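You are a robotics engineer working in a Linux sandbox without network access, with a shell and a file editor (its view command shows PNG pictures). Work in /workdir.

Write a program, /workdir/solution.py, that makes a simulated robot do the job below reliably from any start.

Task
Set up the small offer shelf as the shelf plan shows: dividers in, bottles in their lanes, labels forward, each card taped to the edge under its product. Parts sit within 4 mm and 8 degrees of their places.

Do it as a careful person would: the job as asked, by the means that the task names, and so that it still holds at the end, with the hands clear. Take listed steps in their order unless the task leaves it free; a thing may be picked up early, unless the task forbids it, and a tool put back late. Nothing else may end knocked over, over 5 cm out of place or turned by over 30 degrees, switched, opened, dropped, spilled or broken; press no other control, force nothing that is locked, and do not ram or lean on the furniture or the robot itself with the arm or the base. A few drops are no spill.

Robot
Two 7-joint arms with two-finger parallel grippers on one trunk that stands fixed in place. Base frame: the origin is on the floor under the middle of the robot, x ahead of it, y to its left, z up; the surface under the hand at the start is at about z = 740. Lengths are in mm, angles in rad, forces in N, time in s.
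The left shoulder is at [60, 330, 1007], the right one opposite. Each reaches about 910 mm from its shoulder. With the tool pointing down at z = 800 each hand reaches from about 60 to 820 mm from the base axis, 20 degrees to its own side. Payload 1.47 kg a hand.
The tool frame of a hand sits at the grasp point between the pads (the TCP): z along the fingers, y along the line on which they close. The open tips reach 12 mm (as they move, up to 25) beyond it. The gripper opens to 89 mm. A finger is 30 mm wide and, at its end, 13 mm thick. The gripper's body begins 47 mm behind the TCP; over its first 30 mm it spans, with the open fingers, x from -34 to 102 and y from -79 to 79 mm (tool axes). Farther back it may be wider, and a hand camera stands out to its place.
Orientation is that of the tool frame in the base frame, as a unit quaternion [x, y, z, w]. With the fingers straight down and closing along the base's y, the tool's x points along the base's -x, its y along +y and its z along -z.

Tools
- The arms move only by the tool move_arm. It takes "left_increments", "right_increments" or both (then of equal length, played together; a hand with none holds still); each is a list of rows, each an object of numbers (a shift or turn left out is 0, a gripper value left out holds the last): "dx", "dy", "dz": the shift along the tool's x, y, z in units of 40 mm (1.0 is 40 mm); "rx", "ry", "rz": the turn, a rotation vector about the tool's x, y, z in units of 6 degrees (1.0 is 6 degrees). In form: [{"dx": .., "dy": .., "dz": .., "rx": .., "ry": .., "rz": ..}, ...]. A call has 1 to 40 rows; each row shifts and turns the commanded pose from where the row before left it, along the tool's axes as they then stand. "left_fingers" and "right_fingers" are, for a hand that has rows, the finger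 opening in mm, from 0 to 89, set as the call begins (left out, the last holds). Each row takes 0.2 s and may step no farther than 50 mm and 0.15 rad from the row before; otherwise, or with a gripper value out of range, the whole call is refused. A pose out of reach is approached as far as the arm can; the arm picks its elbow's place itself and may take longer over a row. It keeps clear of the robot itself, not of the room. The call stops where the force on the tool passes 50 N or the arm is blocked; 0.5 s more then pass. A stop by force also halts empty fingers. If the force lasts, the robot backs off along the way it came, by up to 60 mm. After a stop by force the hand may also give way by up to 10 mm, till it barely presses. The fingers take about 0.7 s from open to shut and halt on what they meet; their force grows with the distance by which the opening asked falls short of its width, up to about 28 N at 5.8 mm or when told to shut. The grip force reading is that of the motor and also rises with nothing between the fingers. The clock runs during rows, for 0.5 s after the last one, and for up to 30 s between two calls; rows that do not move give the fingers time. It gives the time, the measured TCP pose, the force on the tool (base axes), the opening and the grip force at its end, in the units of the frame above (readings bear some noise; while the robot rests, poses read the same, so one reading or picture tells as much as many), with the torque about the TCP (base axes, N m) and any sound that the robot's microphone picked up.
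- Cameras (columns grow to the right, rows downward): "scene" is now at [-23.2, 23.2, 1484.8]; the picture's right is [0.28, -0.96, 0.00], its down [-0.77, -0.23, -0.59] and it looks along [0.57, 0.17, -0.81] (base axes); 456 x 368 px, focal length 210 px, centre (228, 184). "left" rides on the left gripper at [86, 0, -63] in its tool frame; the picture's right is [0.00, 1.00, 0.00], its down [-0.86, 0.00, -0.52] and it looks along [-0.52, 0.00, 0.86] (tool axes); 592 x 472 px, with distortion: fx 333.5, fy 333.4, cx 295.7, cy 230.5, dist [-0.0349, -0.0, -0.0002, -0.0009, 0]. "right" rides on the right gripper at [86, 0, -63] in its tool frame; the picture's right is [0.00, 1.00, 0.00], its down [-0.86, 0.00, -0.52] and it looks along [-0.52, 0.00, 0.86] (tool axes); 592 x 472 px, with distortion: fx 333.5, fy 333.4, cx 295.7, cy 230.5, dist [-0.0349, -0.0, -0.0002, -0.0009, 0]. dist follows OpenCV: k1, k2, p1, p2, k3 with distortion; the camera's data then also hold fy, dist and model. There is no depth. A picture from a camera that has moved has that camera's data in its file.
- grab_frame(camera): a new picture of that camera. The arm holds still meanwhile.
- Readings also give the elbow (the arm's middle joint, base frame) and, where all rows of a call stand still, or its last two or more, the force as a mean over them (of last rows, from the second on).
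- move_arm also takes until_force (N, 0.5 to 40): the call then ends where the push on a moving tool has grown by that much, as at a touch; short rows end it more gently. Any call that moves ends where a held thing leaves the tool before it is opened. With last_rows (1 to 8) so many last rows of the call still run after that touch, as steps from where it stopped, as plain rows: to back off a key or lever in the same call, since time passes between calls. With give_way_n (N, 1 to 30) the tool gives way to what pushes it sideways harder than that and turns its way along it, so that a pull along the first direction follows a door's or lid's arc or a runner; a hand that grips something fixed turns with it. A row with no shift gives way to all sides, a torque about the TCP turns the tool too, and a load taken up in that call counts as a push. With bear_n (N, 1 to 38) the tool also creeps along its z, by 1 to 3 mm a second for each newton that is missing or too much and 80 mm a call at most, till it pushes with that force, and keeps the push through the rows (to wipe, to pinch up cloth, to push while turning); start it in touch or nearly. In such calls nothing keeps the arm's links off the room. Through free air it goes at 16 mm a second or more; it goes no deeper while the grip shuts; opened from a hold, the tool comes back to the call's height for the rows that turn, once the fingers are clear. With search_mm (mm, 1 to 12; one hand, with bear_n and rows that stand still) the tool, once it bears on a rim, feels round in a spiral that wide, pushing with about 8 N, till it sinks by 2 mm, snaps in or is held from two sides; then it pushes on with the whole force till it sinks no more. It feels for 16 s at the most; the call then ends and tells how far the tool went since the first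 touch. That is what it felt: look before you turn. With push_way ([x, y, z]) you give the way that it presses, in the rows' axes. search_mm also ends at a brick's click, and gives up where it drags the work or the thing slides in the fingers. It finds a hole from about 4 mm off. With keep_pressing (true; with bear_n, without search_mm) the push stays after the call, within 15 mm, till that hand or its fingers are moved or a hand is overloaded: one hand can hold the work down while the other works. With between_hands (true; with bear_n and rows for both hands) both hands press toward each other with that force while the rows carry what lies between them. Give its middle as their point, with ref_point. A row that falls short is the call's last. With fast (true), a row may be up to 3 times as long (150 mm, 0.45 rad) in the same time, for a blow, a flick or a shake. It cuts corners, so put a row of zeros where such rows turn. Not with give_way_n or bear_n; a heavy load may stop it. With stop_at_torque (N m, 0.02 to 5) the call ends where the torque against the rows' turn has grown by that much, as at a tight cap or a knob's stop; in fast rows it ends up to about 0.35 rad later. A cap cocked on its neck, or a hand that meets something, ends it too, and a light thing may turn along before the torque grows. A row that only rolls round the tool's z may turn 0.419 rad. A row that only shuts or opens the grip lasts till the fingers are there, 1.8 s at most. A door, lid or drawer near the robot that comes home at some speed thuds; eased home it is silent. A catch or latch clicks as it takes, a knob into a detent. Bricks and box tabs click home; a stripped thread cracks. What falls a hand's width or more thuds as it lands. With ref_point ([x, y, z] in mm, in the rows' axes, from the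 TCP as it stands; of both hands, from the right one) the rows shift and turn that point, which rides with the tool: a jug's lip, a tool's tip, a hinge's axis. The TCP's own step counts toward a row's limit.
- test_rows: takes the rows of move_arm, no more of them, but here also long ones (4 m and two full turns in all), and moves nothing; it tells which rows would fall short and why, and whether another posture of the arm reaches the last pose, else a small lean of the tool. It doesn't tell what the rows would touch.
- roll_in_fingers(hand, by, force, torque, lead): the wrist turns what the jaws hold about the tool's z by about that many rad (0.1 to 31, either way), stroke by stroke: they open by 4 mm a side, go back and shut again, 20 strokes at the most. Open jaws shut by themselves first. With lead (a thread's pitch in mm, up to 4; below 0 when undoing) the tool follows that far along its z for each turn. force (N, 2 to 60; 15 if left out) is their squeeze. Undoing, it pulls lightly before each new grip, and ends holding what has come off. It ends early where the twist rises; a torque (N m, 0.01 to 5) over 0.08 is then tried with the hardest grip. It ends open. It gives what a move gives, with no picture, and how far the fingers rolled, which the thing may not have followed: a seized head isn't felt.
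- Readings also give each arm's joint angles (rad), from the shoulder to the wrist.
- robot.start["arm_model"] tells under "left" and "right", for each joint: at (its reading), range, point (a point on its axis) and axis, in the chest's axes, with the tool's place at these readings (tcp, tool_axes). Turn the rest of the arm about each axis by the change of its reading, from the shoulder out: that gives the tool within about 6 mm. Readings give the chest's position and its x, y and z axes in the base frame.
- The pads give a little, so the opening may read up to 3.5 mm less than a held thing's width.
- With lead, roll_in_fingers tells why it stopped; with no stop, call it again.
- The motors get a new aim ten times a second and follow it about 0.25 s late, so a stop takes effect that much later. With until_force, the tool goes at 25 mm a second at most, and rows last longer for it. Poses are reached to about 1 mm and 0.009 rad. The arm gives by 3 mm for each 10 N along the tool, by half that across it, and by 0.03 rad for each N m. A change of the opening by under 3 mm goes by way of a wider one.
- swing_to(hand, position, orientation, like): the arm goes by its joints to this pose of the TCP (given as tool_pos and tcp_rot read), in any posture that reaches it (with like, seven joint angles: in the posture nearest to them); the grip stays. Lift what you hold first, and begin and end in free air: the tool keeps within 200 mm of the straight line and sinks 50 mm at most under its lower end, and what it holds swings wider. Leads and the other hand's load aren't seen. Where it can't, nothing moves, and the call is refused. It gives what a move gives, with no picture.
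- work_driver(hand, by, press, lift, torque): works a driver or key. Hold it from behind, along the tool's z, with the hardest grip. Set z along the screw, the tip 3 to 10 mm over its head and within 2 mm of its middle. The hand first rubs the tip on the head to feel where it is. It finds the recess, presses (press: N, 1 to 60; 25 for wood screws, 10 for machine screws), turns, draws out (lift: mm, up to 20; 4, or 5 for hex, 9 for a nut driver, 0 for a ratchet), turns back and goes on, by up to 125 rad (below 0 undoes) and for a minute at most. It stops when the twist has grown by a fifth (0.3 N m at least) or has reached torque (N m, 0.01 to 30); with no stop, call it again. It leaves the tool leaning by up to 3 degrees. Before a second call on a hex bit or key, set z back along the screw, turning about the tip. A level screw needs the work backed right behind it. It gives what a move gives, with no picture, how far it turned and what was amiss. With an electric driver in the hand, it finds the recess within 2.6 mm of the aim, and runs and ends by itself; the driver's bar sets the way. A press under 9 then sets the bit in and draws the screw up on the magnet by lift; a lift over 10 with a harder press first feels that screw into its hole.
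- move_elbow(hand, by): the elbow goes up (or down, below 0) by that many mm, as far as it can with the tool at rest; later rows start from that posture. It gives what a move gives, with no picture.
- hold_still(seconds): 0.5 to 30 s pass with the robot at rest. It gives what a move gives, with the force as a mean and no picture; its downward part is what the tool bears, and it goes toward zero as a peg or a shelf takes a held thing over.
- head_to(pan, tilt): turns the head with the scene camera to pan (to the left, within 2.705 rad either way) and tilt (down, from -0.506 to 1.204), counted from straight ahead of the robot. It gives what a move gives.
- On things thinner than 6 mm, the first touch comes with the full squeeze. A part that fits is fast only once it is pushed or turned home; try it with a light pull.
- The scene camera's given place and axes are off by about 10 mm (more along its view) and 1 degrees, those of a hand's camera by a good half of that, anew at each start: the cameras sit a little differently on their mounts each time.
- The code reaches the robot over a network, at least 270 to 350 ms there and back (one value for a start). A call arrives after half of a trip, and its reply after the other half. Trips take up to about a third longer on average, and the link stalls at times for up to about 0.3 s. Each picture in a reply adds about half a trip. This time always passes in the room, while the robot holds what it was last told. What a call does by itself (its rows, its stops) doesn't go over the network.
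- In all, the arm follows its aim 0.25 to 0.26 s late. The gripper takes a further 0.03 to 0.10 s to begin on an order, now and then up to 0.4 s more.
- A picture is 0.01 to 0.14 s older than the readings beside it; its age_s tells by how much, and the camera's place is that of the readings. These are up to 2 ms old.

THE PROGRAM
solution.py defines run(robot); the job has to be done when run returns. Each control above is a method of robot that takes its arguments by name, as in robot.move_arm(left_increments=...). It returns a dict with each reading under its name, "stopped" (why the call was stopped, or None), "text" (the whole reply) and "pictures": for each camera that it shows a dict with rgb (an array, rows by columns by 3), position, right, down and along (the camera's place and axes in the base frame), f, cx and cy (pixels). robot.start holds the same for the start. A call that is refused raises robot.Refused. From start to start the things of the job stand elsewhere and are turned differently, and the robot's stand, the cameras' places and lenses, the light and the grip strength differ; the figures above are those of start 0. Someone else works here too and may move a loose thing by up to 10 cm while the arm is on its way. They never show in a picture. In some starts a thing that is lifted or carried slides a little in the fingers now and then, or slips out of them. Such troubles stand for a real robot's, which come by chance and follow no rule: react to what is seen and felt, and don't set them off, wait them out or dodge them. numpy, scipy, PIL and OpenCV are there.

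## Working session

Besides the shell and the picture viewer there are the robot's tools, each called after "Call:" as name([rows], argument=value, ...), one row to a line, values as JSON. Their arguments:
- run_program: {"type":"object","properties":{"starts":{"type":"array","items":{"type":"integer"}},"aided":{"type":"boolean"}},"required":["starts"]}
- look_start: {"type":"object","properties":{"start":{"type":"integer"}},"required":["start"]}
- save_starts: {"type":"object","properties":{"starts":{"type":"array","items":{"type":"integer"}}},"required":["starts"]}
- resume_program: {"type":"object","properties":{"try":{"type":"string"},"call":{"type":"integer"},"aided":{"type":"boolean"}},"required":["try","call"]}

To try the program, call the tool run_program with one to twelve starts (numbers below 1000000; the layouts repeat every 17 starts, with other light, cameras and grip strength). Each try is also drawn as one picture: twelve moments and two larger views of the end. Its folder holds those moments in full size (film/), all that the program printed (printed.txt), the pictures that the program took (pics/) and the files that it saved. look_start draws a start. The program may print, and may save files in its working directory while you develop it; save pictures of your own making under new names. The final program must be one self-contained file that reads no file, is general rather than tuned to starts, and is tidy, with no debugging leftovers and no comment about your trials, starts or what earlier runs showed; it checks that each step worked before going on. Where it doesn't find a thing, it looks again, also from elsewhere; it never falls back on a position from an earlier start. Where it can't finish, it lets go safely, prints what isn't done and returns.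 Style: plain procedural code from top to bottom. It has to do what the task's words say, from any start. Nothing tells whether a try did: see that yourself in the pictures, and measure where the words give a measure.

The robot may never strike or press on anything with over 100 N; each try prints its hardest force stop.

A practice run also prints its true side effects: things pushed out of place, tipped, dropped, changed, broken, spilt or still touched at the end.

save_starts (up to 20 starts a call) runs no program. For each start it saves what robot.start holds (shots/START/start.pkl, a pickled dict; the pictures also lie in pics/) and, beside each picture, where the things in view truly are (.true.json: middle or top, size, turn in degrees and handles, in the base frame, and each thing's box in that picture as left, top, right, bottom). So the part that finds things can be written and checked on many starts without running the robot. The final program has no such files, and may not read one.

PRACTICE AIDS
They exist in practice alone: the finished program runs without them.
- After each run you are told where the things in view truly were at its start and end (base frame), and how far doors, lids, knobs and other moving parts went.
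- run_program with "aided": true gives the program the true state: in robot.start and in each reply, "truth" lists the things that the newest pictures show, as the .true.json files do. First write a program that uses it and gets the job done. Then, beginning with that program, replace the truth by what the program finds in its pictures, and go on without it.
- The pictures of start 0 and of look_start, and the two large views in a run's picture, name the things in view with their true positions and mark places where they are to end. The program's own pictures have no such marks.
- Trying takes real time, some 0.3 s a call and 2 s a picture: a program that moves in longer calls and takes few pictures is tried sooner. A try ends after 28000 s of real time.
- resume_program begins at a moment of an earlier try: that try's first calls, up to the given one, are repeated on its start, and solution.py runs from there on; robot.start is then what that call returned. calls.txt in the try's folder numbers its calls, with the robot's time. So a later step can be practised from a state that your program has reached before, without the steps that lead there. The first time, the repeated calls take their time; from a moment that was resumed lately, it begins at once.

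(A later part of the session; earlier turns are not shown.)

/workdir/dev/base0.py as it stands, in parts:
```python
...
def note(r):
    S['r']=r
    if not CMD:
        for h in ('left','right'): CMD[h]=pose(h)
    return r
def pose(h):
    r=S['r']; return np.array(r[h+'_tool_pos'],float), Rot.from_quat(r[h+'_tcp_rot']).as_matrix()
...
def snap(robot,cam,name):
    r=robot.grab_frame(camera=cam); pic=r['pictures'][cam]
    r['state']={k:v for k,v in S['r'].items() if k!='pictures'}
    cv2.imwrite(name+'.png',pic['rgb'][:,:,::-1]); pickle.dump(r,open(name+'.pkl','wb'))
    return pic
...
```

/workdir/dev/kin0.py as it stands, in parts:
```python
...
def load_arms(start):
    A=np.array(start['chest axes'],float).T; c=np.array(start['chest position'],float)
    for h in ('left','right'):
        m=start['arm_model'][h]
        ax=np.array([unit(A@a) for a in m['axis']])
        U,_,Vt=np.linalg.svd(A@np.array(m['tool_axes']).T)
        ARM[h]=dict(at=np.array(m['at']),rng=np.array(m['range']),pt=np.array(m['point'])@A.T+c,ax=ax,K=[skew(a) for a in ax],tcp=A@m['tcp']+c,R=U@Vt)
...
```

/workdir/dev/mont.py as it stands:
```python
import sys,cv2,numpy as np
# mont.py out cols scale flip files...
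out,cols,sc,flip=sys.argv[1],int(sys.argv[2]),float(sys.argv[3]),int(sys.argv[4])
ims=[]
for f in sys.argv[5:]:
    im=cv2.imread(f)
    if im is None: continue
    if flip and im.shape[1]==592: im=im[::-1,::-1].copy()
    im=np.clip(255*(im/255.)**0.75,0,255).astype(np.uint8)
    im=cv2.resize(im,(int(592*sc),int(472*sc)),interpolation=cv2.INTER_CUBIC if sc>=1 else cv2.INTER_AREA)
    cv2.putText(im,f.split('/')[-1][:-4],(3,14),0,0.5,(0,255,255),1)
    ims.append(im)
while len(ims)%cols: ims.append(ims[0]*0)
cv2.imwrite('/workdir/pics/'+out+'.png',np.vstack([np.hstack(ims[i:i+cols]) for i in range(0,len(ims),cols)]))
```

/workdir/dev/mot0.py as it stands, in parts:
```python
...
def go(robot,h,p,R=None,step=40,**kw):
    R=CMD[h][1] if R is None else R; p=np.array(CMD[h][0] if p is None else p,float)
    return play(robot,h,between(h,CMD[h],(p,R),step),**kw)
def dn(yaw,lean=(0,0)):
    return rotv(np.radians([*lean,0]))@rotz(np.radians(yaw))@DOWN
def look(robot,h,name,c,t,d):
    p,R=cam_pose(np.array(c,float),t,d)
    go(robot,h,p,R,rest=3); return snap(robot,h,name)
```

Call:
run_program(starts=[0])

```text
start 0: the program ran to its end; ended at 84 s after 38 calls; force stops 0; side effects: offer card bath is still touched; picture: runs/009_start0/film.png
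truly, at the start (base frame, mm): shelf divider middle [344.0, -190.0, 775.0], turned -5.0 degrees; shelf divider middle [393.0, -194.0, 775.0], turned -5.0 degrees; shelf divider middle [443.0, -199.0, 775.0], turned -5.0 degrees; shelf divider middle [493.0, -203.0, 775.0], turned -5.0 degrees; shelf divider middle [543.0, -207.0, 775.0], turned -5.0 degrees; small floor wash bottle middle [776.0, 468.0, 816.0], turned -133.0 degrees; small floor wash bottle middle [654.0, 454.0, 816.0], turned 163.0 degrees; small surface cleaner bottle middle [698.0, 539.0, 816.0], turned -15.0 degrees; small surface cleaner bottle middle [431.0, 301.0, 816.0], turned -151.0 degrees; small bath cleaner bottle middle [664.0, 173.0, 816.0], turned 113.0 degrees; small bath cleaner bottle middle [501.0, 426.0, 816.0], turned 168.0 degrees; small toilet gel bottle middle [419.0, 544.0, 816.0], turned 44.0 degrees; small toilet gel bottle middle [530.0, 536.0, 816.0], turned -27.0 degrees; floor wash card middle [321.0, 88.0, 778.0], turned -92.0 degrees; surface cleaner card middle [328.0, 311.0, 778.0], turned -92.0 degrees; bath cleaner card middle [317.0, -24.0, 778.0], turned -92.0 degrees
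truly, at the end (base frame, mm): shelf divider middle [344.0, -190.0, 775.0], turned -5.0 degrees; shelf divider middle [393.0, -194.0, 775.0], turned -5.0 degrees; shelf divider middle [443.0, -199.0, 775.0], turned -5.0 degrees; shelf divider middle [493.0, -203.0, 775.0], turned -5.0 degrees; shelf divider middle [543.0, -207.0, 775.0], turned -5.0 degrees; small floor wash bottle middle [654.0, 454.0, 816.0], turned 163.0 degrees; small surface cleaner bottle middle [431.0, 301.0, 816.0], turned -151.0 degrees; small bath cleaner bottle middle [664.0, 173.0, 816.0], turned 113.0 degrees; small bath cleaner bottle middle [501.0, 426.0, 816.0], turned 168.0 degrees; small toilet gel bottle middle [419.0, 544.0, 816.0], turned 44.0 degrees; small toilet gel bottle middle [530.0, 536.0, 816.0], turned -27.0 degrees; floor wash card middle [320.0, 88.0, 778.0], turned -92.0 degrees; surface cleaner card middle [328.0, 311.0, 778.0], turned -92.0 degrees; bath cleaner card middle [459.0, 51.0, 832.0], turned -80.0 degrees; toilet gel card middle [324.0, 199.0, 778.0], turned -92.0 degrees; card holder middle [323.0, 143.0, 750.0], turned -92.0 degrees
 -14.3, -13.7] w 0.9 24.0 None t 37.2 [] q [0.48, 0.5, 0.37, 1.73, -0.22, 0.99, -0.63] dq 0.03
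[-6.56, -14.44, -13.65] [-0.22, 0.07, 0.06]
r [466.   87.  871.5] err [ -8.5 -11.1 -17.6] rot [-1.9  1.4  0. ] F [-11.8, -15.3, -11.6] w 0.9 23.2 None t 39.2 [] q [0.48, 0.5, 0.37, 1.73, -0.22, 0.99, -0.64] dq 0.04
[-11.77, -15.65, -12.76] [-0.24, 0.07, -0.02]
r [467.   87.  871.5] err [ -9.4 -11.1 -17.5] rot [-1.8  1.5  0.1] F [-13.9, -17.8, -12.6] w 0.9 23.2 None t 41.1 [] q [0.48, 0.5, 0.37, 1.72, -0.22, 1.0, -0.64] dq 0.03
[-13.68, -17.99, -12.59] [-0.18, 0.05, -0.03]
r [468.   87.  871.5] err [-10.4 -11.1 -17.5] rot [-1.8  1.6 -0. ] F [-15.0, -17.6, -12.4] w 0.9 23.6 None t 43.0 [] q [0.48, 0.51, 0.37, 1.72, -0.21, 1.0, -0.64] dq 0.04
[-15.28, -17.92, -12.53] [-0.14, 0.05, -0.04]
r [469.   87.  871.5] err [-11.3 -11.  -17.5] rot [-1.9  1.7 -0. ] F [-19.6, -19.0, -8.6] w 0.9 23.0 None t 45.0 [] q [0.48, 0.51, 0.37, 1.72, -0.21, 1.0, -0.64] dq 0.04
[-18.6, -19.72, -10.62] [-0.19, 0.1, -0.1]
r [470.   87.  871.5] err [-12.3 -11.  -17.5] rot [-1.9  1.7  0. ] F [-20.2, -22.0, -8.4] w 0.9 22.8 None t 48.0 [] q [0.48, 0.51, 0.37, 1.72, -0.22, 1.0, -0.64] dq 0.04
[-19.72, -21.08, -9.03] [-0.14, 0.03, -0.11]
r [471.   87.  871.5] err [-13.3 -11.  -17.5] rot [-1.9  1.7  0. ] F [-21.1, -21.5, -8.2] w 0.9 23.5 None t 50.1 [] q [0.48, 0.51, 0.37, 1.72, -0.21, 1.0, -0.64] dq 0.04
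[-20.73, -21.73, -7.62] [-0.19, 0.08, -0.17]
r [472.   87.  871.5] err [-14.3 -10.9 -17.5] rot [-1.9  1.8  0. ] F [-20.6, -19.6, -8.8] w 0.9 23.5 None t 53.3 [] q [0.48, 0.51, 0.37, 1.71, -0.21, 1.0, -0.64] dq 0.04
[-21.09, -19.46, -8.81] [-0.19, 0.02, -0.19]
r [473.   87.  871.5] err [-15.2 -10.9 -17.5] rot [-2.   1.9  0. ] F [-21.9, -20.4, -7.3] w 0.9 23.6 None t 55.1 [] q [0.48, 0.51, 0.37, 1.71, -0.21, 1.01, -0.64] dq 0.05
[-22.15, -20.12, -7.23] [-0.12, 0.07, -0.19]
r [473.   87.  871.5] err [-13.9 -11.1 -18.2] rot [-1.7  1.7  0.8] F [-19.8, -19.8, -9.8] w 16.8 0.0 None t 58.7 [] q [0.48, 0.51, 0.38, 1.72, -0.21, 1.0, -0.65] dq 0.05
r [471.  87. 930.] err [ -9.6 -19.8 -37.3] rot [-7.5  1.4  1.9] F [7.4, -5.8, -6.5] w 16.0 0.2 stopped in row 4 (right hand): the arm was blocked (hand on the other arm); the commanded pose is now the measured one t 60.9 ['the right wrist leant on something, up to 22 N', 'stops so far: 1', 'stopped in row 4 (right hand): the arm was blocked (hand on the other arm); the commanded pose is now the measured one'] q [0.51, 0.49, 0.37, 1.61, -0.26, 1.2, -0.64] dq 0.08
```

```bash
cd /workdir; cut -c1-200 runs/009_start0/printed.txt | head -12; cd runs/009_start0; python3 ../../dev/mont.py a 3 1 0 d0.png d1.png d2.png o0.png o1.png o2.png
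```

```text
r [ 400. -100. 1100.] err [-1.3  0.3 -0.2] rot [-0.1 -0.2  0.1] F [-0.5, 1.0, 0.4] w 15.6 0.1 None t 3.8 [] q [0.33, -0.24, 0.24, 1.9, 0.05, 1.47, -0.99] dq 0.01
r [316.5 -24.  870. ] err [ 1.8 -0.6 -1.4] rot [-0.1 -0.2  0.1] F [0.7, 0.6, -0.3] w 15.6 0.1 None t 6.5 [] q [0.44, -0.09, 0.43, 2.44, 0.05, 0.78, -0.7] dq 0.01
r [316.5 -24.  829. ] err [-0.1 -0.6 -0.4] rot [-0.1 -0.2  0.1] F [-0.3, -0.1, 0.2] w 15.6 0.1 None t 9.4 [] q [0.44, 0.0, 0.44, 2.49, -0.01, 0.65, -0.66] dq 0.01
l [358.   33.3 901.9] err [-9.  56.7 73.4] rot [-15.1 -38.6 -66.6] F [-0.4, 0.0, -0.5] w 89.0 0.1 None t 15.5 ['left hand out of reach, approached as far as the arm can: row 26 (row 26: the arm would 
r [316.5 -24.  829. ] err [ 0.  -0.6 -0.3] rot [-0.1 -0.2  0.1] F [-1.2, 0.1, -0.8] w 0.9 22.7 None t 18.4 [] q [0.44, 0.0, 0.44, 2.49, -0.01, 0.65, -0.66] dq 0.01
r [316.5 -24.  890. ] err [-0.3  0.1 -3.1] rot [-0.4  0.4 -0.3] F [1.3, -3.0, -4.9] w 0.9 23.0 None t 22.6 [] q [0.44, -0.13, 0.43, 2.41, 0.07, 0.86, -0.72] dq 0.01
l [ 400.  250. 1000.] err [-0.4  0.1  2.7] rot [-0.  -0.1 -0.1] F [-0.3, -0.7, -0.4] w 89.0 0.1 None t 26.2 [] q [0.4, -0.26, -0.36, 2.2, 0.28, 1.43, -0.42] dq 0.02
r [455.   87.  871.5] err [-0.3 -0.5 -4.3] rot [-0.2 -0.2  0. ] F [-0.1, 0.4, 0.3] w 0.9 23.1 None t 28.5 [] q [0.49, 0.47, 0.38, 1.74, -0.21, 0.97, -0.62] dq 0.01
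l [446.4 136.6 927.9] err [ 2.4 16.  17.9] rot [ 2.2 -3.7 -9.4] F [0.9, 13.5, 14.3] w 84.6 0.1 None t 33.9 ['left hand out of reach, approached as far as the arm can: row 22 (row 22: the arm would mee
r [463.   87.  871.5] err [ -5.7 -11.1 -17.7] rot [-1.7  1.2 -0.2] F [-6.7, -14.3, -13.7] w 0.9 24.0 None t 37.2 [] q [0.48, 0.5, 0.37, 1.73, -0.22, 0.99, -0.63] dq 0.03
[-6.56, -14.44, -13.65] [-0.22, 0.07, 0.06]
r [466.   87.  871.5] err [ -8.5 -11.1 -17.6] rot [-1.9  1.4  0. ] F [-11.8, -15.3, -11.6] w 0.9 23.2 None t 39.2 [] q [0.48, 0.5, 0.37, 1.73, -0.22, 0.99, -0.64] dq 0.04
```

View /workdir/pics/a.png

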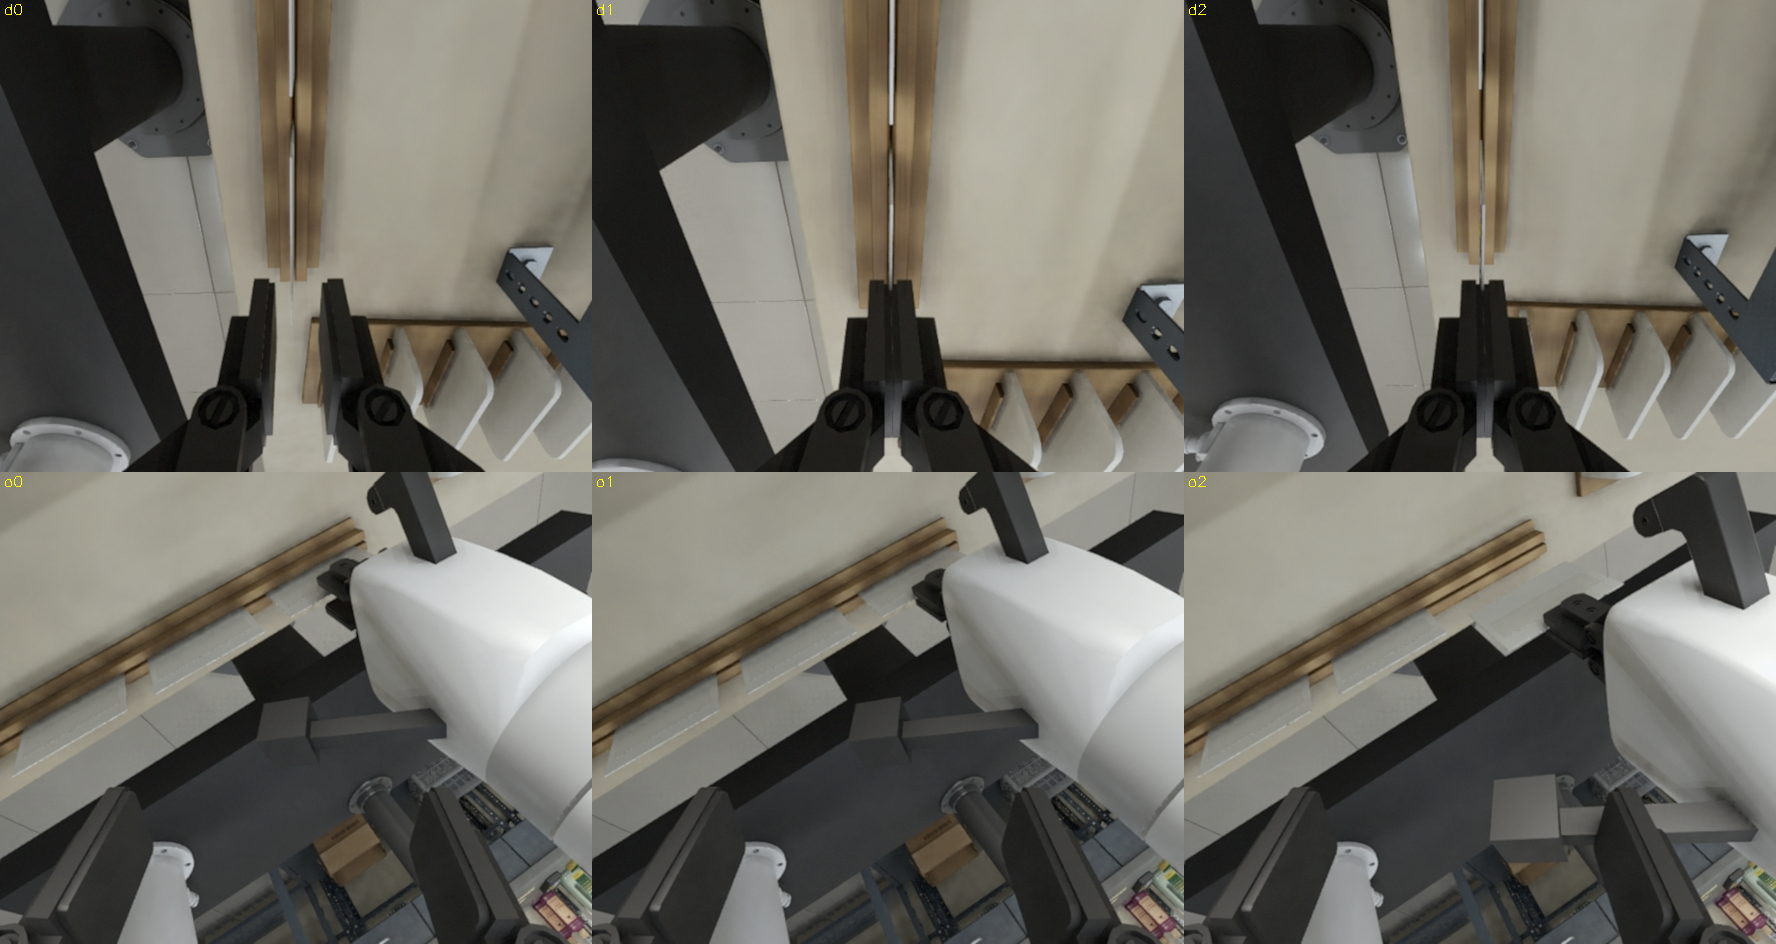

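```bash
cd /workdir && cat > dev/x1.py <<'E'
def run(robot):
    note(robot.start); load_arms(robot.start)
    h='right'
    go(robot,'left',[330,330,1100])
    go(robot,h,[400,-100,1100],dn(-92),fingers=16)
    go(robot,h,[316.5,-24,870])
    go(robot,h,[316.5,-24,829],step=10)
    go(robot,h,None,fingers=0,rest=5)
    go(robot,h,[316.5,-24,890],step=8)
    go(robot,h,[455,87,871.5],dn(-90),step=20)
    look(robot,'left','o3',[300,300,930],[471,87,850],[0,0,1])
    snap(robot,h,'d3')
    for x in (463,466,467,468,469,470,471,472,473):
        r=go(robot,h,[x,87,871.5],rest=4); print(r['right_mean force'],r['right_torque'])
        if x in (469,473): snap(robot,h,'d4_%d'%x); snap(robot,'left','o4_%d'%x)
    go(robot,h,None,fingers=16,rest=5)
    go(robot,h,[471,87,930])
    snap(robot,h,'d5'); snap(robot,'left','o5')
    note(robot.hold_still(seconds=20)); snap(robot,'left','o6')
E
cat dev/base0.py dev/kin0.py dev/mot0.py dev/x1.py > solution.py
```

```text
(no output)
```

Call:
run_program(starts=[0])

```text
start 0: the program ran to its end; ended at 87 s after 30 calls; force stops 0; side effects: offer card bath is still touched; picture: runs/010_start0/film.png
truly, at the start (base frame, mm): shelf divider middle [344.0, -190.0, 775.0], turned -5.0 degrees; shelf divider middle [393.0, -194.0, 775.0], turned -5.0 degrees; shelf divider middle [443.0, -199.0, 775.0], turned -5.0 degrees; shelf divider middle [493.0, -203.0, 775.0], turned -5.0 degrees; shelf divider middle [543.0, -207.0, 775.0], turned -5.0 degrees; small floor wash bottle middle [776.0, 468.0, 816.0], turned -133.0 degrees; small floor wash bottle middle [654.0, 454.0, 816.0], turned 163.0 degrees; small surface cleaner bottle middle [698.0, 539.0, 816.0], turned -15.0 degrees; small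 surface cleaner bottle middle [431.0, 301.0, 816.0], turned -151.0 degrees; small bath cleaner bottle middle [664.0, 173.0, 816.0], turned 113.0 degrees; small bath cleaner bottle middle [501.0, 426.0, 816.0], turned 168.0 degrees; small toilet gel bottle middle [419.0, 544.0, 816.0], turned 44.0 degrees; small toilet gel bottle middle [530.0, 536.0, 816.0], turned -27.0 degrees; floor wash card middle [321.0, 88.0, 778.0], turned -92.0 degrees; surface cleaner card middle [328.0, 311.0, 778.0], turned -92.0 degrees; bath cleaner card middle [317.0, -24.0, 778.0], turned -92.0 degrees
truly, at the end (base frame, mm): shelf divider middle [344.0, -190.0, 775.0], turned -5.0 degrees; shelf divider middle [393.0, -194.0, 775.0], turned -5.0 degrees; shelf divider middle [443.0, -199.0, 775.0], turned -5.0 degrees; shelf divider middle [493.0, -203.0, 775.0], turned -5.0 degrees; shelf divider middle [543.0, -207.0, 775.0], turned -5.0 degrees; small floor wash bottle middle [776.0, 468.0, 816.0], turned -133.0 degrees; small floor wash bottle middle [654.0, 454.0, 816.0], turned 163.0 degrees; small surface cleaner bottle middle [698.0, 539.0, 816.0], turned -15.0 degrees; small surface cleaner bottle middle [431.0, 301.0, 816.0], turned -151.0 degrees; small bath cleaner bottle middle [664.0, 173.0, 816.0], turned 113.0 degrees; small toilet gel bottle middle [419.0, 544.0, 816.0], turned 44.0 degrees; floor wash card middle [321.0, 88.0, 778.0], turned -92.0 degrees; surface cleaner card middle [328.0, 311.0, 778.0], turned -92.0 degrees; bath cleaner card middle [474.0, 96.0, 873.0], turned -93.0 degrees; toilet gel card middle [324.0, 199.0, 778.0], turned -92.0 degrees; card holder middle [322.0, 143.0, 750.0], turned -92.0 degrees
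[455.   87.  871.5] err [ 1.   0.7 -3.5] rot [-0.1 -0.1  0.2] F [0.2, -0.2, -0.2] w 0.9 23.5 None t 34.2 [] q [0.39, 0.5, 0.5, 1.73, -0.28, 0.99, 2.56] dq 0.02
l [366.3 217.4 941.7] err [1.4 0.7 2.5] rot [0.1 0.1 0.3] F [0.4, -1.0, -0.4] w 89.0 0.1 None t 38.4 [] q [-0.2, -0.9, 0.31, 2.97, 1.16, 0.84, 1.58] dq 0.01
r [463.   87.  871.5] err [-3.9  0.8 -3.5] rot [-0.2  0.4  0.3] F [-8.2, -3.0, 1.6] w 0.9 23.3 None t 41.6 [] q [0.39, 0.52, 0.5, 1.7, -0.28, 1.0, 2.55] dq 0.00
[-7.55, -2.51, 2.01] [-0.01, 0.16, 0.0]
r [466.   87.  871.5] err [-6.7  0.9 -3.5] rot [-0.3  0.6  0.3] F [-10.6, -3.0, 3.4] w 0.9 23.0 None t 43.5 [] q [0.39, 0.52, 0.5, 1.7, -0.28, 1.01, 2.55] dq 0.01
[-10.81, -3.11, 3.13] [-0.09, 0.22, -0.08]
r [467.   87.  871.5] err [-7.6  0.9 -3.5] rot [-0.4  0.7  0.3] F [-11.8, -3.8, 2.3] w 0.9 23.3 None t 45.4 [] q [0.39, 0.52, 0.5, 1.7, -0.28, 1.01, 2.55] dq 0.01
[-11.85, -3.34, 2.29] [-0.08, 0.25, -0.06]
r [468.   87.  871.5] err [-8.6  0.9 -3.5] rot [-0.6  0.9  0.3] F [-13.5, -3.9, 2.6] w 0.9 22.8 None t 47.3 [] q [0.39, 0.52, 0.5, 1.69, -0.28, 1.02, 2.55] dq 0.01
[-13.29, -4.72, 3.21] [-0.07, 0.3, -0.07]
r [469.   87.  871.5] err [-9.5  1.1 -3.5] rot [-0.6  1.1  0.6] F [-17.0, -6.7, 6.6] w 0.9 23.3 None t 49.2 [] q [0.39, 0.53, 0.5, 1.68, -0.28, 1.02, 2.54] dq 0.01
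[-17.83, -8.1, 6.95] [-0.13, 0.36, -0.07]
r [470.   87.  871.5] err [-10.5   1.1  -3.6] rot [-0.6  1.1  0.6] F [-18.2, -6.1, 6.4] w 0.9 23.5 None t 52.2 [] q [0.39, 0.53, 0.5, 1.68, -0.28, 1.02, 2.54] dq 0.01
[-17.68, -6.49, 6.39] [-0.15, 0.36, -0.05]
r [471.   87.  871.5] err [-11.6   1.2  -3.6] rot [-0.7  1.1  0.6] F [-19.9, -9.3, 7.9] w 0.9 23.0 None t 54.1 [] q [0.39, 0.53, 0.5, 1.68, -0.28, 1.03, 2.54] dq 0.01
[-20.17, -8.45, 8.9] [-0.2, 0.38, -0.1]
r [472.   87.  871.5] err [-12.6   1.3  -3.7] rot [-0.6  1.2  0.6] F [-20.4, -6.0, 7.4] w 0.9 23.3 None t 56.0 [] q [0.39, 0.53, 0.5, 1.68, -0.28, 1.03, 2.54] dq 0.01
[-19.55, -6.1, 6.36] [-0.18, 0.39, -0.1]
r [473.   87.  871.5] err [-13.5   1.3  -3.7] rot [-0.7  1.4  0.6] F [-22.9, -9.8, 7.3] w 0.9 23.5 None t 57.9 [] q [0.39, 0.53, 0.5, 1.68, -0.27, 1.03, 2.54] dq 0.02
[-23.47, -8.53, 8.21] [-0.18, 0.45, -0.16]
r [473.   87.  871.5] err [-14.9   1.8  -4.1] rot [-0.8  1.9  0.6] F [-2.8, 0.2, 0.2] w 15.8 0.0 None t 62.2 [] q [0.4, 0.53, 0.5, 1.67, -0.27, 1.04, 2.54] dq 0.02
r [471.  87. 930.] err [ 0.6 -1.5 -4.6] rot [-0.2 -0.1  0.2] F [0.7, -0.3, 0.7] w 15.8 0.0 None t 63.9 [] q [0.39, 0.46, 0.49, 1.6, -0.24, 1.14, 2.51] dq 0.01
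```

```bash
cd /workdir; cut -c1-200 runs/010_start0/printed.txt | head -8; cd runs/010_start0; python3 ../../dev/mont.py a 3 1 1 o3.png o4_473.png o5.png d3.png d4_473.png d5.png
```

```text
l [ 330.  330. 1100.] err [0.8 0.3 0.7] rot [-0.1 -0.1  0.1] F [-0.5, -0.5, 0.3] w 89.0 0.1 None t 12.0 [] q [-0.78, -0.82, 0.46, 2.23, 0.33, 1.67, 2.72] dq 0.01
r [ 400. -100. 1100.] err [-0.5  0.  -3. ] rot [-0.1 -0.1  0.2] F [-0.2, 0.2, 0.2] w 15.6 0.0 None t 20.8 [] q [0.18, -0.25, 0.35, 1.91, 0.08, 1.46, 2.12] dq 0.03
r [316.5 -24.  870. ] err [ 0.9  1.7 -5.8] rot [-0.1 -0.1  0.2] F [0.0, -0.5, 0.6] w 15.6 0.0 None t 23.5 [] q [0.28, -0.09, 0.59, 2.44, 0.07, 0.77, 2.42] dq 0.02
r [316.5 -24.  829. ] err [-0.2  0.5 -2.9] rot [-0.1 -0.1  0.2] F [0.0, 0.6, -0.5] w 15.6 0.0 None t 25.9 [] q [0.27, 0.01, 0.6, 2.49, -0.01, 0.65, 2.48] dq 0.01
r [316.5 -24.  829. ] err [-0.1  0.4 -2.8] rot [-0.  -0.2  0.2] F [-0.1, -0.5, -0.2] w 0.9 23.2 None t 28.2 [] q [0.27, 0.01, 0.6, 2.49, -0.01, 0.64, 2.49] dq 0.01
r [316.5 -24.  890. ] err [-0.8  1.3 -2.3] rot [-0.  -0.2  0.2] F [-0.2, -0.4, -0.1] w 0.9 23.1 None t 31.1 [] q [0.29, -0.15, 0.58, 2.42, 0.11, 0.85, 2.4] dq 0.01
r [455.   87.  871.5] err [ 1.   0.7 -3.5] rot [-0.1 -0.1  0.2] F [0.2, -0.2, -0.2] w 0.9 23.5 None t 34.2 [] q [0.39, 0.5, 0.5, 1.73, -0.28, 0.99, 2.56] dq 0.02
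l [366.3 217.4 941.7] err [1.4 0.7 2.5] rot [0.1 0.1 0.3] F [0.4, -1.0, -0.4] w 89.0 0.1 None t 38.4 [] q [-0.2, -0.9, 0.31, 2.97, 1.16, 0.84, 1.58] dq 0.01
```

View /workdir/pics/a.png

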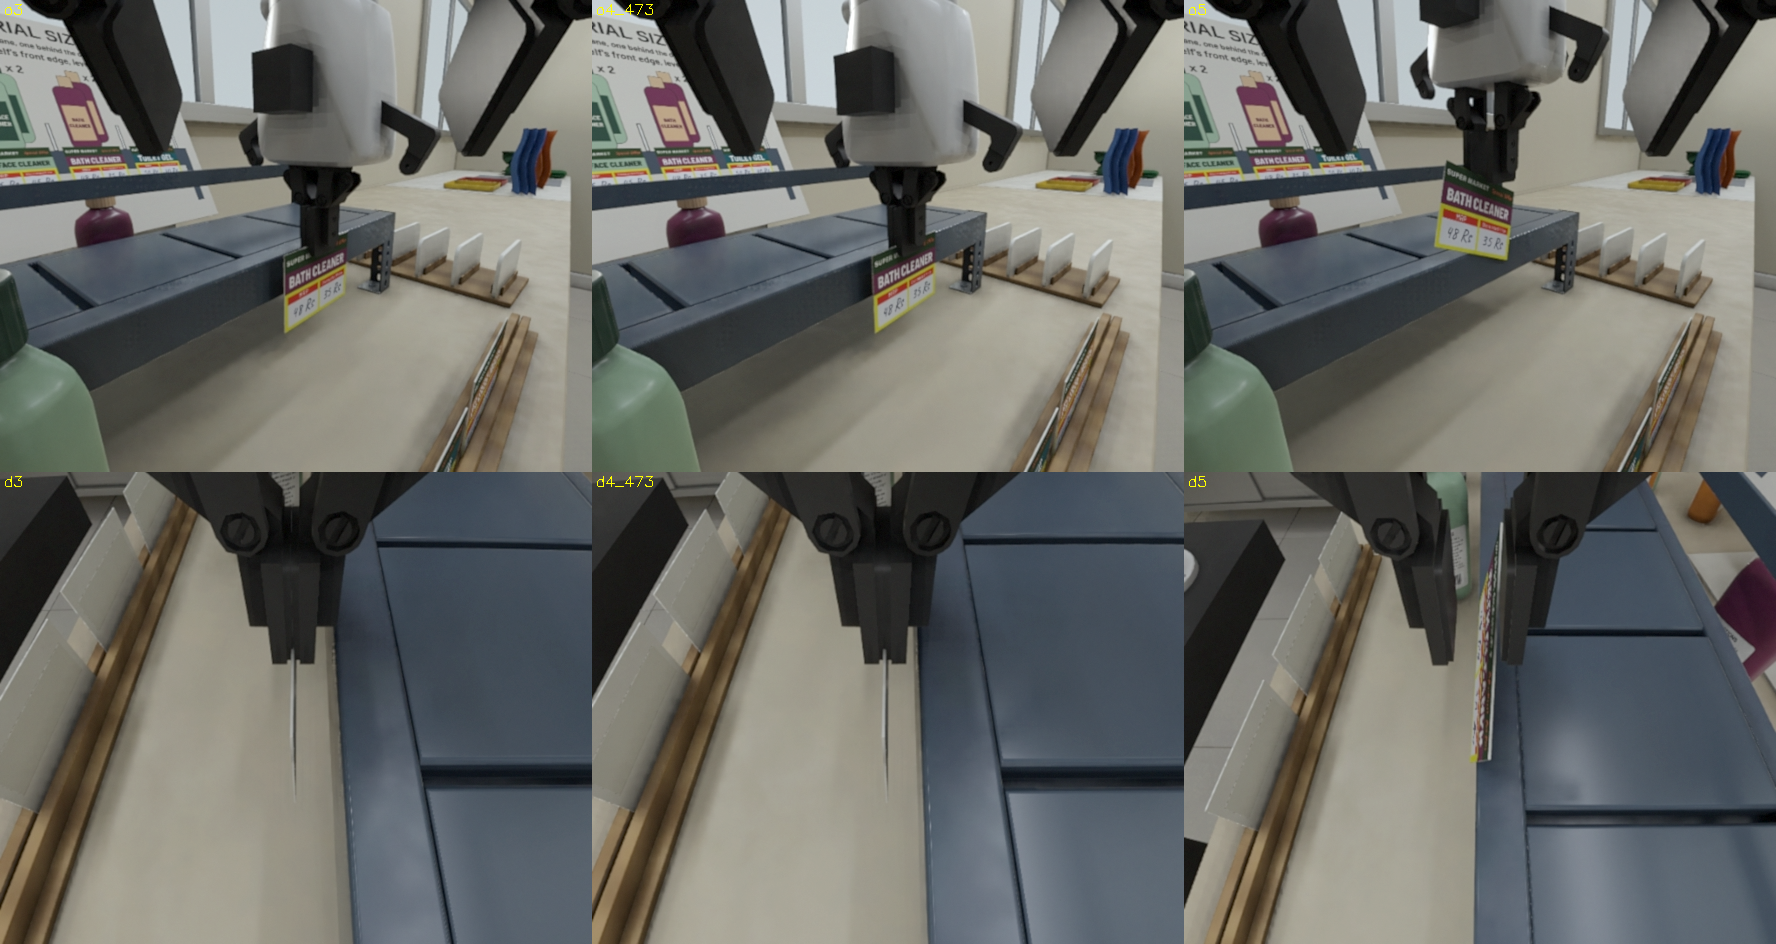

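```bash
cd /workdir && cat >> dev/mot0.py <<'E'
def fine(robot,h,p,R=None,tol=0.7,**kw):
    p=np.array(p,float); r=go(robot,h,p,R,**kw)
    for i in range(4):
        e=p-pose(h)[0]
        if np.linalg.norm(e)<tol: break
        r=go(robot,h,CMD[h][0]+e*(1 if i==0 else .7))
    print('   fine',p,pose(h)[0]-p)
    return r
E
cat > dev/x1.py <<'E'
def run(robot):
    note(robot.start); load_arms(robot.start)
    h='right'
    go(robot,'left',[330,330,1100])
    go(robot,h,[400,-100,1100],dn(88),fingers=16)
    go(robot,h,[316.5,-24,870])
    fine(robot,h,[316.5,-24,829.5],step=10)
    go(robot,h,None,fingers=0,rest=5)
    go(robot,h,CMD[h][0]+[0,0,60],step=8)
    go(robot,h,[380,40,1000],dn(180),step=20)
    look(robot,'left','o0',[380,230,975],[380,40,960],[0,0,1])
    go(robot,'left',[330,330,1000])
    go(robot,h,[380,40,1000],dn(90),step=20)
    fine(robot,h,[455,87,871],dn(90),step=20)
    look(robot,'left','o3',[290,320,930],[471,87,850],[0,0,1])
    for x in (8,3,1,1,1,1,1,1,1):
        r=go(robot,h,CMD[h][0]+[x,0,0],rest=4); print(pose(h)[0],r['right_mean force'],r['right_torque'])
    snap(robot,h,'d4'); snap(robot,'left','o4')
    go(robot,h,None,fingers=16,rest=5)
    go(robot,h,CMD[h][0]+[0,0,50])
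    snap(robot,h,'d5'); snap(robot,'left','o5')
    note(robot.hold_still(seconds=20)); snap(robot,'left','o6')
E
cat dev/base0.py dev/kin0.py dev/mot0.py dev/x1.py > solution.py
```

```text
(no output)
```

Call:
run_program(starts=[0])

```text
start 0: the program ran to its end; ended at 102 s after 36 calls; force stops 0; side effects: none; picture: runs/011_start0/film.png
truly, at the start (base frame, mm): shelf divider middle [344.0, -190.0, 775.0], turned -5.0 degrees; shelf divider middle [393.0, -194.0, 775.0], turned -5.0 degrees; shelf divider middle [443.0, -199.0, 775.0], turned -5.0 degrees; shelf divider middle [493.0, -203.0, 775.0], turned -5.0 degrees; shelf divider middle [543.0, -207.0, 775.0], turned -5.0 degrees; small floor wash bottle middle [776.0, 468.0, 816.0], turned -133.0 degrees; small floor wash bottle middle [654.0, 454.0, 816.0], turned 163.0 degrees; small surface cleaner bottle middle [698.0, 539.0, 816.0], turned -15.0 degrees; small surface cleaner bottle middle [431.0, 301.0, 816.0], turned -151.0 degrees; small bath cleaner bottle middle [664.0, 173.0, 816.0], turned 113.0 degrees; small bath cleaner bottle middle [501.0, 426.0, 816.0], turned 168.0 degrees; small toilet gel bottle middle [419.0, 544.0, 816.0], turned 44.0 degrees; small toilet gel bottle middle [530.0, 536.0, 816.0], turned -27.0 degrees; floor wash card middle [321.0, 88.0, 778.0], turned -92.0 degrees; surface cleaner card middle [328.0, 311.0, 778.0], turned -92.0 degrees; bath cleaner card middle [317.0, -24.0, 778.0], turned -92.0 degrees
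truly, at the end (base frame, mm): shelf divider middle [344.0, -190.0, 775.0], turned -5.0 degrees; shelf divider middle [393.0, -194.0, 775.0], turned -5.0 degrees; shelf divider middle [443.0, -199.0, 775.0], turned -5.0 degrees; shelf divider middle [493.0, -203.0, 775.0], turned -5.0 degrees; shelf divider middle [543.0, -207.0, 775.0], turned -5.0 degrees; small floor wash bottle middle [776.0, 468.0, 816.0], turned -133.0 degrees; small floor wash bottle middle [654.0, 454.0, 816.0], turned 163.0 degrees; small surface cleaner bottle middle [698.0, 539.0, 816.0], turned -15.0 degrees; small surface cleaner bottle middle [431.0, 301.0, 816.0], turned -151.0 degrees; small bath cleaner bottle middle [664.0, 173.0, 816.0], turned 113.0 degrees; small bath cleaner bottle middle [501.0, 426.0, 816.0], turned 168.0 degrees; small toilet gel bottle middle [530.0, 536.0, 816.0], turned -27.0 degrees; floor wash card middle [320.0, 88.0, 778.0], turned -92.0 degrees; surface cleaner card middle [328.0, 311.0, 778.0], turned -92.0 degrees; bath cleaner card middle [470.0, 86.0, 820.0], turned -90.0 degrees; toilet gel card middle [324.0, 199.0, 778.0], turned -92.0 degrees
[ 0.5 -0.4 -0.1]
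l [354.8 236.5 943.8] err [-0.4 -0.6  0.2] rot [ 0.1 -0.1 -0.2] F [-0.6, 0.3, 0.4] w 89.0 0.1 None t 55.3 [] q [-0.38, -1.0, 0.34, 3.0, 1.18, 1.03, 1.47] dq 0.02
r [463.4  86.8 873.1] err [ 0.6 -0.1 -1.5] rot [0.  0.  0.2] F [-0.3, -0.5, 0.3] w 0.7 24.1 None t 57.8 [] q [0.54, 0.48, 0.31, 1.7, -0.17, 0.99, -0.66] dq 0.00
[464.   86.7 871.6] [-0.27, 0.02, -0.02] [0.01, -0.03, 0.01]
r [466.4  86.8 873.1] err [-0.2 -0.1 -1. ] rot [0.  0.  0.2] F [0.0, 0.0, 0.0] w 0.7 23.6 None t 59.7 [] q [0.54, 0.48, 0.31, 1.7, -0.17, 0.99, -0.67] dq 0.00
[466.2  86.7 872.1] [-0.06, -0.02, 0.16] [0.0, -0.01, -0.02]
r [467.4  86.8 873.1] err [ 1.  -0.6 -1.1] rot [0.  0.  0.2] F [-0.2, 0.2, -0.2] w 0.7 23.8 None t 61.6 [] q [0.54, 0.49, 0.31, 1.69, -0.17, 0.99, -0.67] dq 0.01
[468.4  86.2 872. ] [0.04, 0.17, 0.22] [0.01, 0.0, 0.01]
r [468.4  86.8 873.1] err [-0.  -0.6 -1.1] rot [0.  0.  0.2] F [0.3, 0.0, 0.2] w 0.7 23.6 None t 63.6 [] q [0.54, 0.49, 0.31, 1.69, -0.17, 0.99, -0.67] dq 0.01
[468.4  86.2 872. ] [0.06, 0.13, 0.03] [0.0, 0.0, 0.01]
r [469.4  86.8 873.1] err [ 0.1 -1.2 -1.9] rot [0.  0.  0.1] F [1.7, 0.3, -0.8] w 0.7 23.8 None t 65.5 [] q [0.54, 0.49, 0.3, 1.69, -0.17, 0.99, -0.67] dq 0.01
[469.5  85.6 871.2] [0.31, 0.64, -0.01] [0.01, 0.0, -0.08]
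r [470.4  86.8 873.1] err [-0.8 -1.1 -1.9] rot [0.  0.2 0.2] F [-2.0, -0.9, -1.2] w 0.9 23.3 None t 67.4 [] q [0.54, 0.49, 0.3, 1.68, -0.17, 1.0, -0.67] dq 0.01
[469.6  85.7 871.2] [-2.12, -0.79, -1.45] [0.02, 0.03, -0.08]
r [471.4  86.8 873.1] err [-1.7 -1.1 -1.9] rot [0.  0.3 0.2] F [-5.0, -1.9, -0.7] w 0.9 23.3 None t 69.3 [] q [0.54, 0.49, 0.31, 1.68, -0.17, 1.0, -0.67] dq 0.01
[469.7  85.7 871.2] [-4.58, -2.82, -0.71] [0.01, 0.09, -0.07]
r [472.4  86.8 873.1] err [-2.6 -1.1 -1.9] rot [-0.1  0.6  0.2] F [-9.0, -5.4, 1.5] w 0.9 23.6 None t 71.3 [] q [0.53, 0.5, 0.31, 1.67, -0.16, 1.0, -0.68] dq 0.01
[469.8  85.7 871.2] [-8.53, -5.41, 1.06] [0.02, 0.17, -0.11]
r [473.4  86.8 873.1] err [-3.5 -1.1 -1.9] rot [-0.1  0.7  0.2] F [-11.1, -6.9, 2.3] w 0.9 23.5 None t 73.3 [] q [0.53, 0.5, 0.31, 1.67, -0.16, 1.01, -0.68] dq 0.01
[469.9  85.7 871.2] [-10.75, -7.08, 1.64] [0.12, 0.24, -0.08]
r [473.4  86.8 873.1] err [-3.6 -1.2 -1.9] rot [-0.1  0.7  0.1] F [-0.2, -0.2, -0.2] w 16.2 0.1 None t 77.8 [] q [0.53, 0.5, 0.31, 1.67, -0.16, 1.0, -0.68] dq 0.01
r [473.4  86.8 923.1] err [-0.1  0.2 -1. ] rot [ 0.2 -0.   0.2] F [-0.1, 0.4, 0.6] w 16.2 0.1 None t 79.5 [] q [0.53, 0.45, 0.32, 1.6, -0.15, 1.12, -0.69] dq 0.01
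```

```bash
cd /workdir; cut -c1-200 runs/011_start0/printed.txt | head -20; cd runs/011_start0; python3 ../../dev/mont.py a 3 1 1 o0.png o4.png o6.png d4.png d5.png
```

```text
l [ 330.  330. 1100.] err [0.8 0.3 0.7] rot [0.1 0.2 0.3] F [-0.5, -0.5, 0.3] w 89.0 0.1 None t 12.0 [] q [-0.78, -0.82, 0.46, 2.23, 0.33, 1.67, 2.73] dq 0.01
r [ 400. -100. 1100.] err [ 0.6  1.  -0.8] rot [-0.1 -0.2 -0.1] F [-0.2, 0.2, 0.2] w 15.6 0.0 None t 15.9 [] q [0.33, -0.23, 0.24, 1.9, 0.05, 1.47, -0.98] dq 0.01
r [316.5 -24.  870. ] err [ 1.2  2.8 -4. ] rot [-0.1 -0.2  0.1] F [0.0, -0.5, 0.6] w 15.6 0.0 None t 18.6 [] q [0.44, -0.08, 0.44, 2.44, 0.04, 0.78, -0.69] dq 0.02
r [316.5 -24.  829.5] err [-0.1  0.7 -1. ] rot [-0.1 -0.2  0.1] F [0.0, 0.6, -0.5] w 15.6 0.0 None t 20.9 [] q [0.44, 0.0, 0.44, 2.48, -0.01, 0.65, -0.65] dq 0.01
r [316.6 -24.7 830.5] err [ 0.   0.2 -1. ] rot [-0.1 -0.2  0.1] F [0.1, -0.3, -0.3] w 15.6 0.1 None t 22.4 [] q [0.44, -0.0, 0.44, 2.48, -0.0, 0.66, -0.66] dq 0.01
   fine [316.5 -24.  829.5] [ 0.1 -0.5  0. ]
r [316.6 -24.7 830.5] err [ 0.1  0.2 -0.9] rot [-0.1 -0.2  0.1] F [-0.7, -0.2, -0.4] w 0.7 23.1 None t 24.9 [] q [0.44, -0.0, 0.44, 2.48, -0.0, 0.66, -0.66] dq 0.01
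r [316.6 -24.7 890.5] err [ 0.5 -0.2 -1.1] rot [-0.1  0.2 -0.1] F [-0.3, -0.7, -0.4] w 0.7 23.2 None t 27.9 [] q [0.44, -0.14, 0.42, 2.42, 0.08, 0.86, -0.72] dq 0.01
r [ 380.   40. 1000.] err [1.1 0.3 0.4] rot [ 0.1  0.1 -0.2] F [0.0, 0.0, -0.3] w 0.7 23.8 None t 31.9 [] q [0.48, 0.05, 0.38, 1.89, -0.02, 1.21, -2.27] dq 0.01
l [ 380.   128.7 1008.1] err [ 1.4 -0.4  0.8] rot [ 0.1 -0.3  0.2] F [-0.1, 0.4, 0.3] w 89.0 0.1 None t 37.5 [] q [-0.2, -0.46, 0.24, 2.57, 1.12, 1.3, 1.09] dq 0.01
l [ 330.  330. 1000.] err [-3.6 -2.2 -0.2] rot [ 0.1 -0.1  0.3] F [0.1, 0.4, 0.0] w 89.0 0.0 None t 40.6 [] q [-0.45, -0.4, -0.19, 2.51, 0.67, 1.65, 0.8] dq 0.02
r [ 380.   40. 1000.] err [-0.1 -0.6 -1.5] rot [0.  0.  0.2] F [-0.2, -0.2, -1.0] w 0.7 23.4 None t 44.5 [] q [0.51, 0.05, 0.35, 1.9, -0.02, 1.2, -0.7] dq 0.01
r [455.  87. 871.] err [-1.2 -0.9 -0.7] rot [0.  0.  0.2] F [0.1, 0.6, -0.7] w 0.7 22.9 None t 47.4 [] q [0.55, 0.46, 0.31, 1.74, -0.17, 0.97, -0.65] dq 0.01
r [456.2  87.9 871.7] err [ 0.   0.  -1.9] rot [0.  0.  0.2] F [0.8, 1.0, 0.0] w 0.7 23.4 None t 48.9 [] q [0.55, 0.47, 0.31, 1.73, -0.17, 0.97, -0.65] dq 0.00
r [455.4  87.3 872.5] err [-0.5  0.4 -2.3] rot [0.  0.  0.2] F [0.8, -0.1, 0.3] w 0.7 23.8 None t 50.3 [] q [0.55, 0.46, 0.31, 1.73, -0.17, 0.97, -0.65] dq 0.01
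r [455.4  86.8 873.1] err [ 0.1 -0.2 -2.2] rot [0.  0.  0.2] F [0.2, -0.6, 0.9] w 0.7 23.9 None t 51.8 [] q [0.55, 0.46, 0.31, 1.73, -0.17, 0.97, -0.65] dq 0.01
   fine [455.  87. 871.] [ 0.5 -0.4 -0.1]
l [354.8 236.5 943.8] err [-0.4 -0.6  0.2] rot [ 0.1 -0.1 -0.2] F [-0.6, 0.3, 0.4] w 89.0 0.1 None t 55.3 [] q [-0.38, -1.0, 0.34, 3.0, 1.18, 1.03, 1.47] dq 0.02
r [463.4  86.8 873.1] err [ 0.6 -0.1 -1.5] rot [0.  0.  0.2] F [-0.3, -0.5, 0.3] w 0.7 24.1 None t 57.8 [] q [0.54, 0.48, 0.31, 1.7, -0.17, 0.99, -0.66] dq 0.00
[464.   86.7 871.6] [-0.27, 0.02, -0.02] [0.01, -0.03, 0.01]
```

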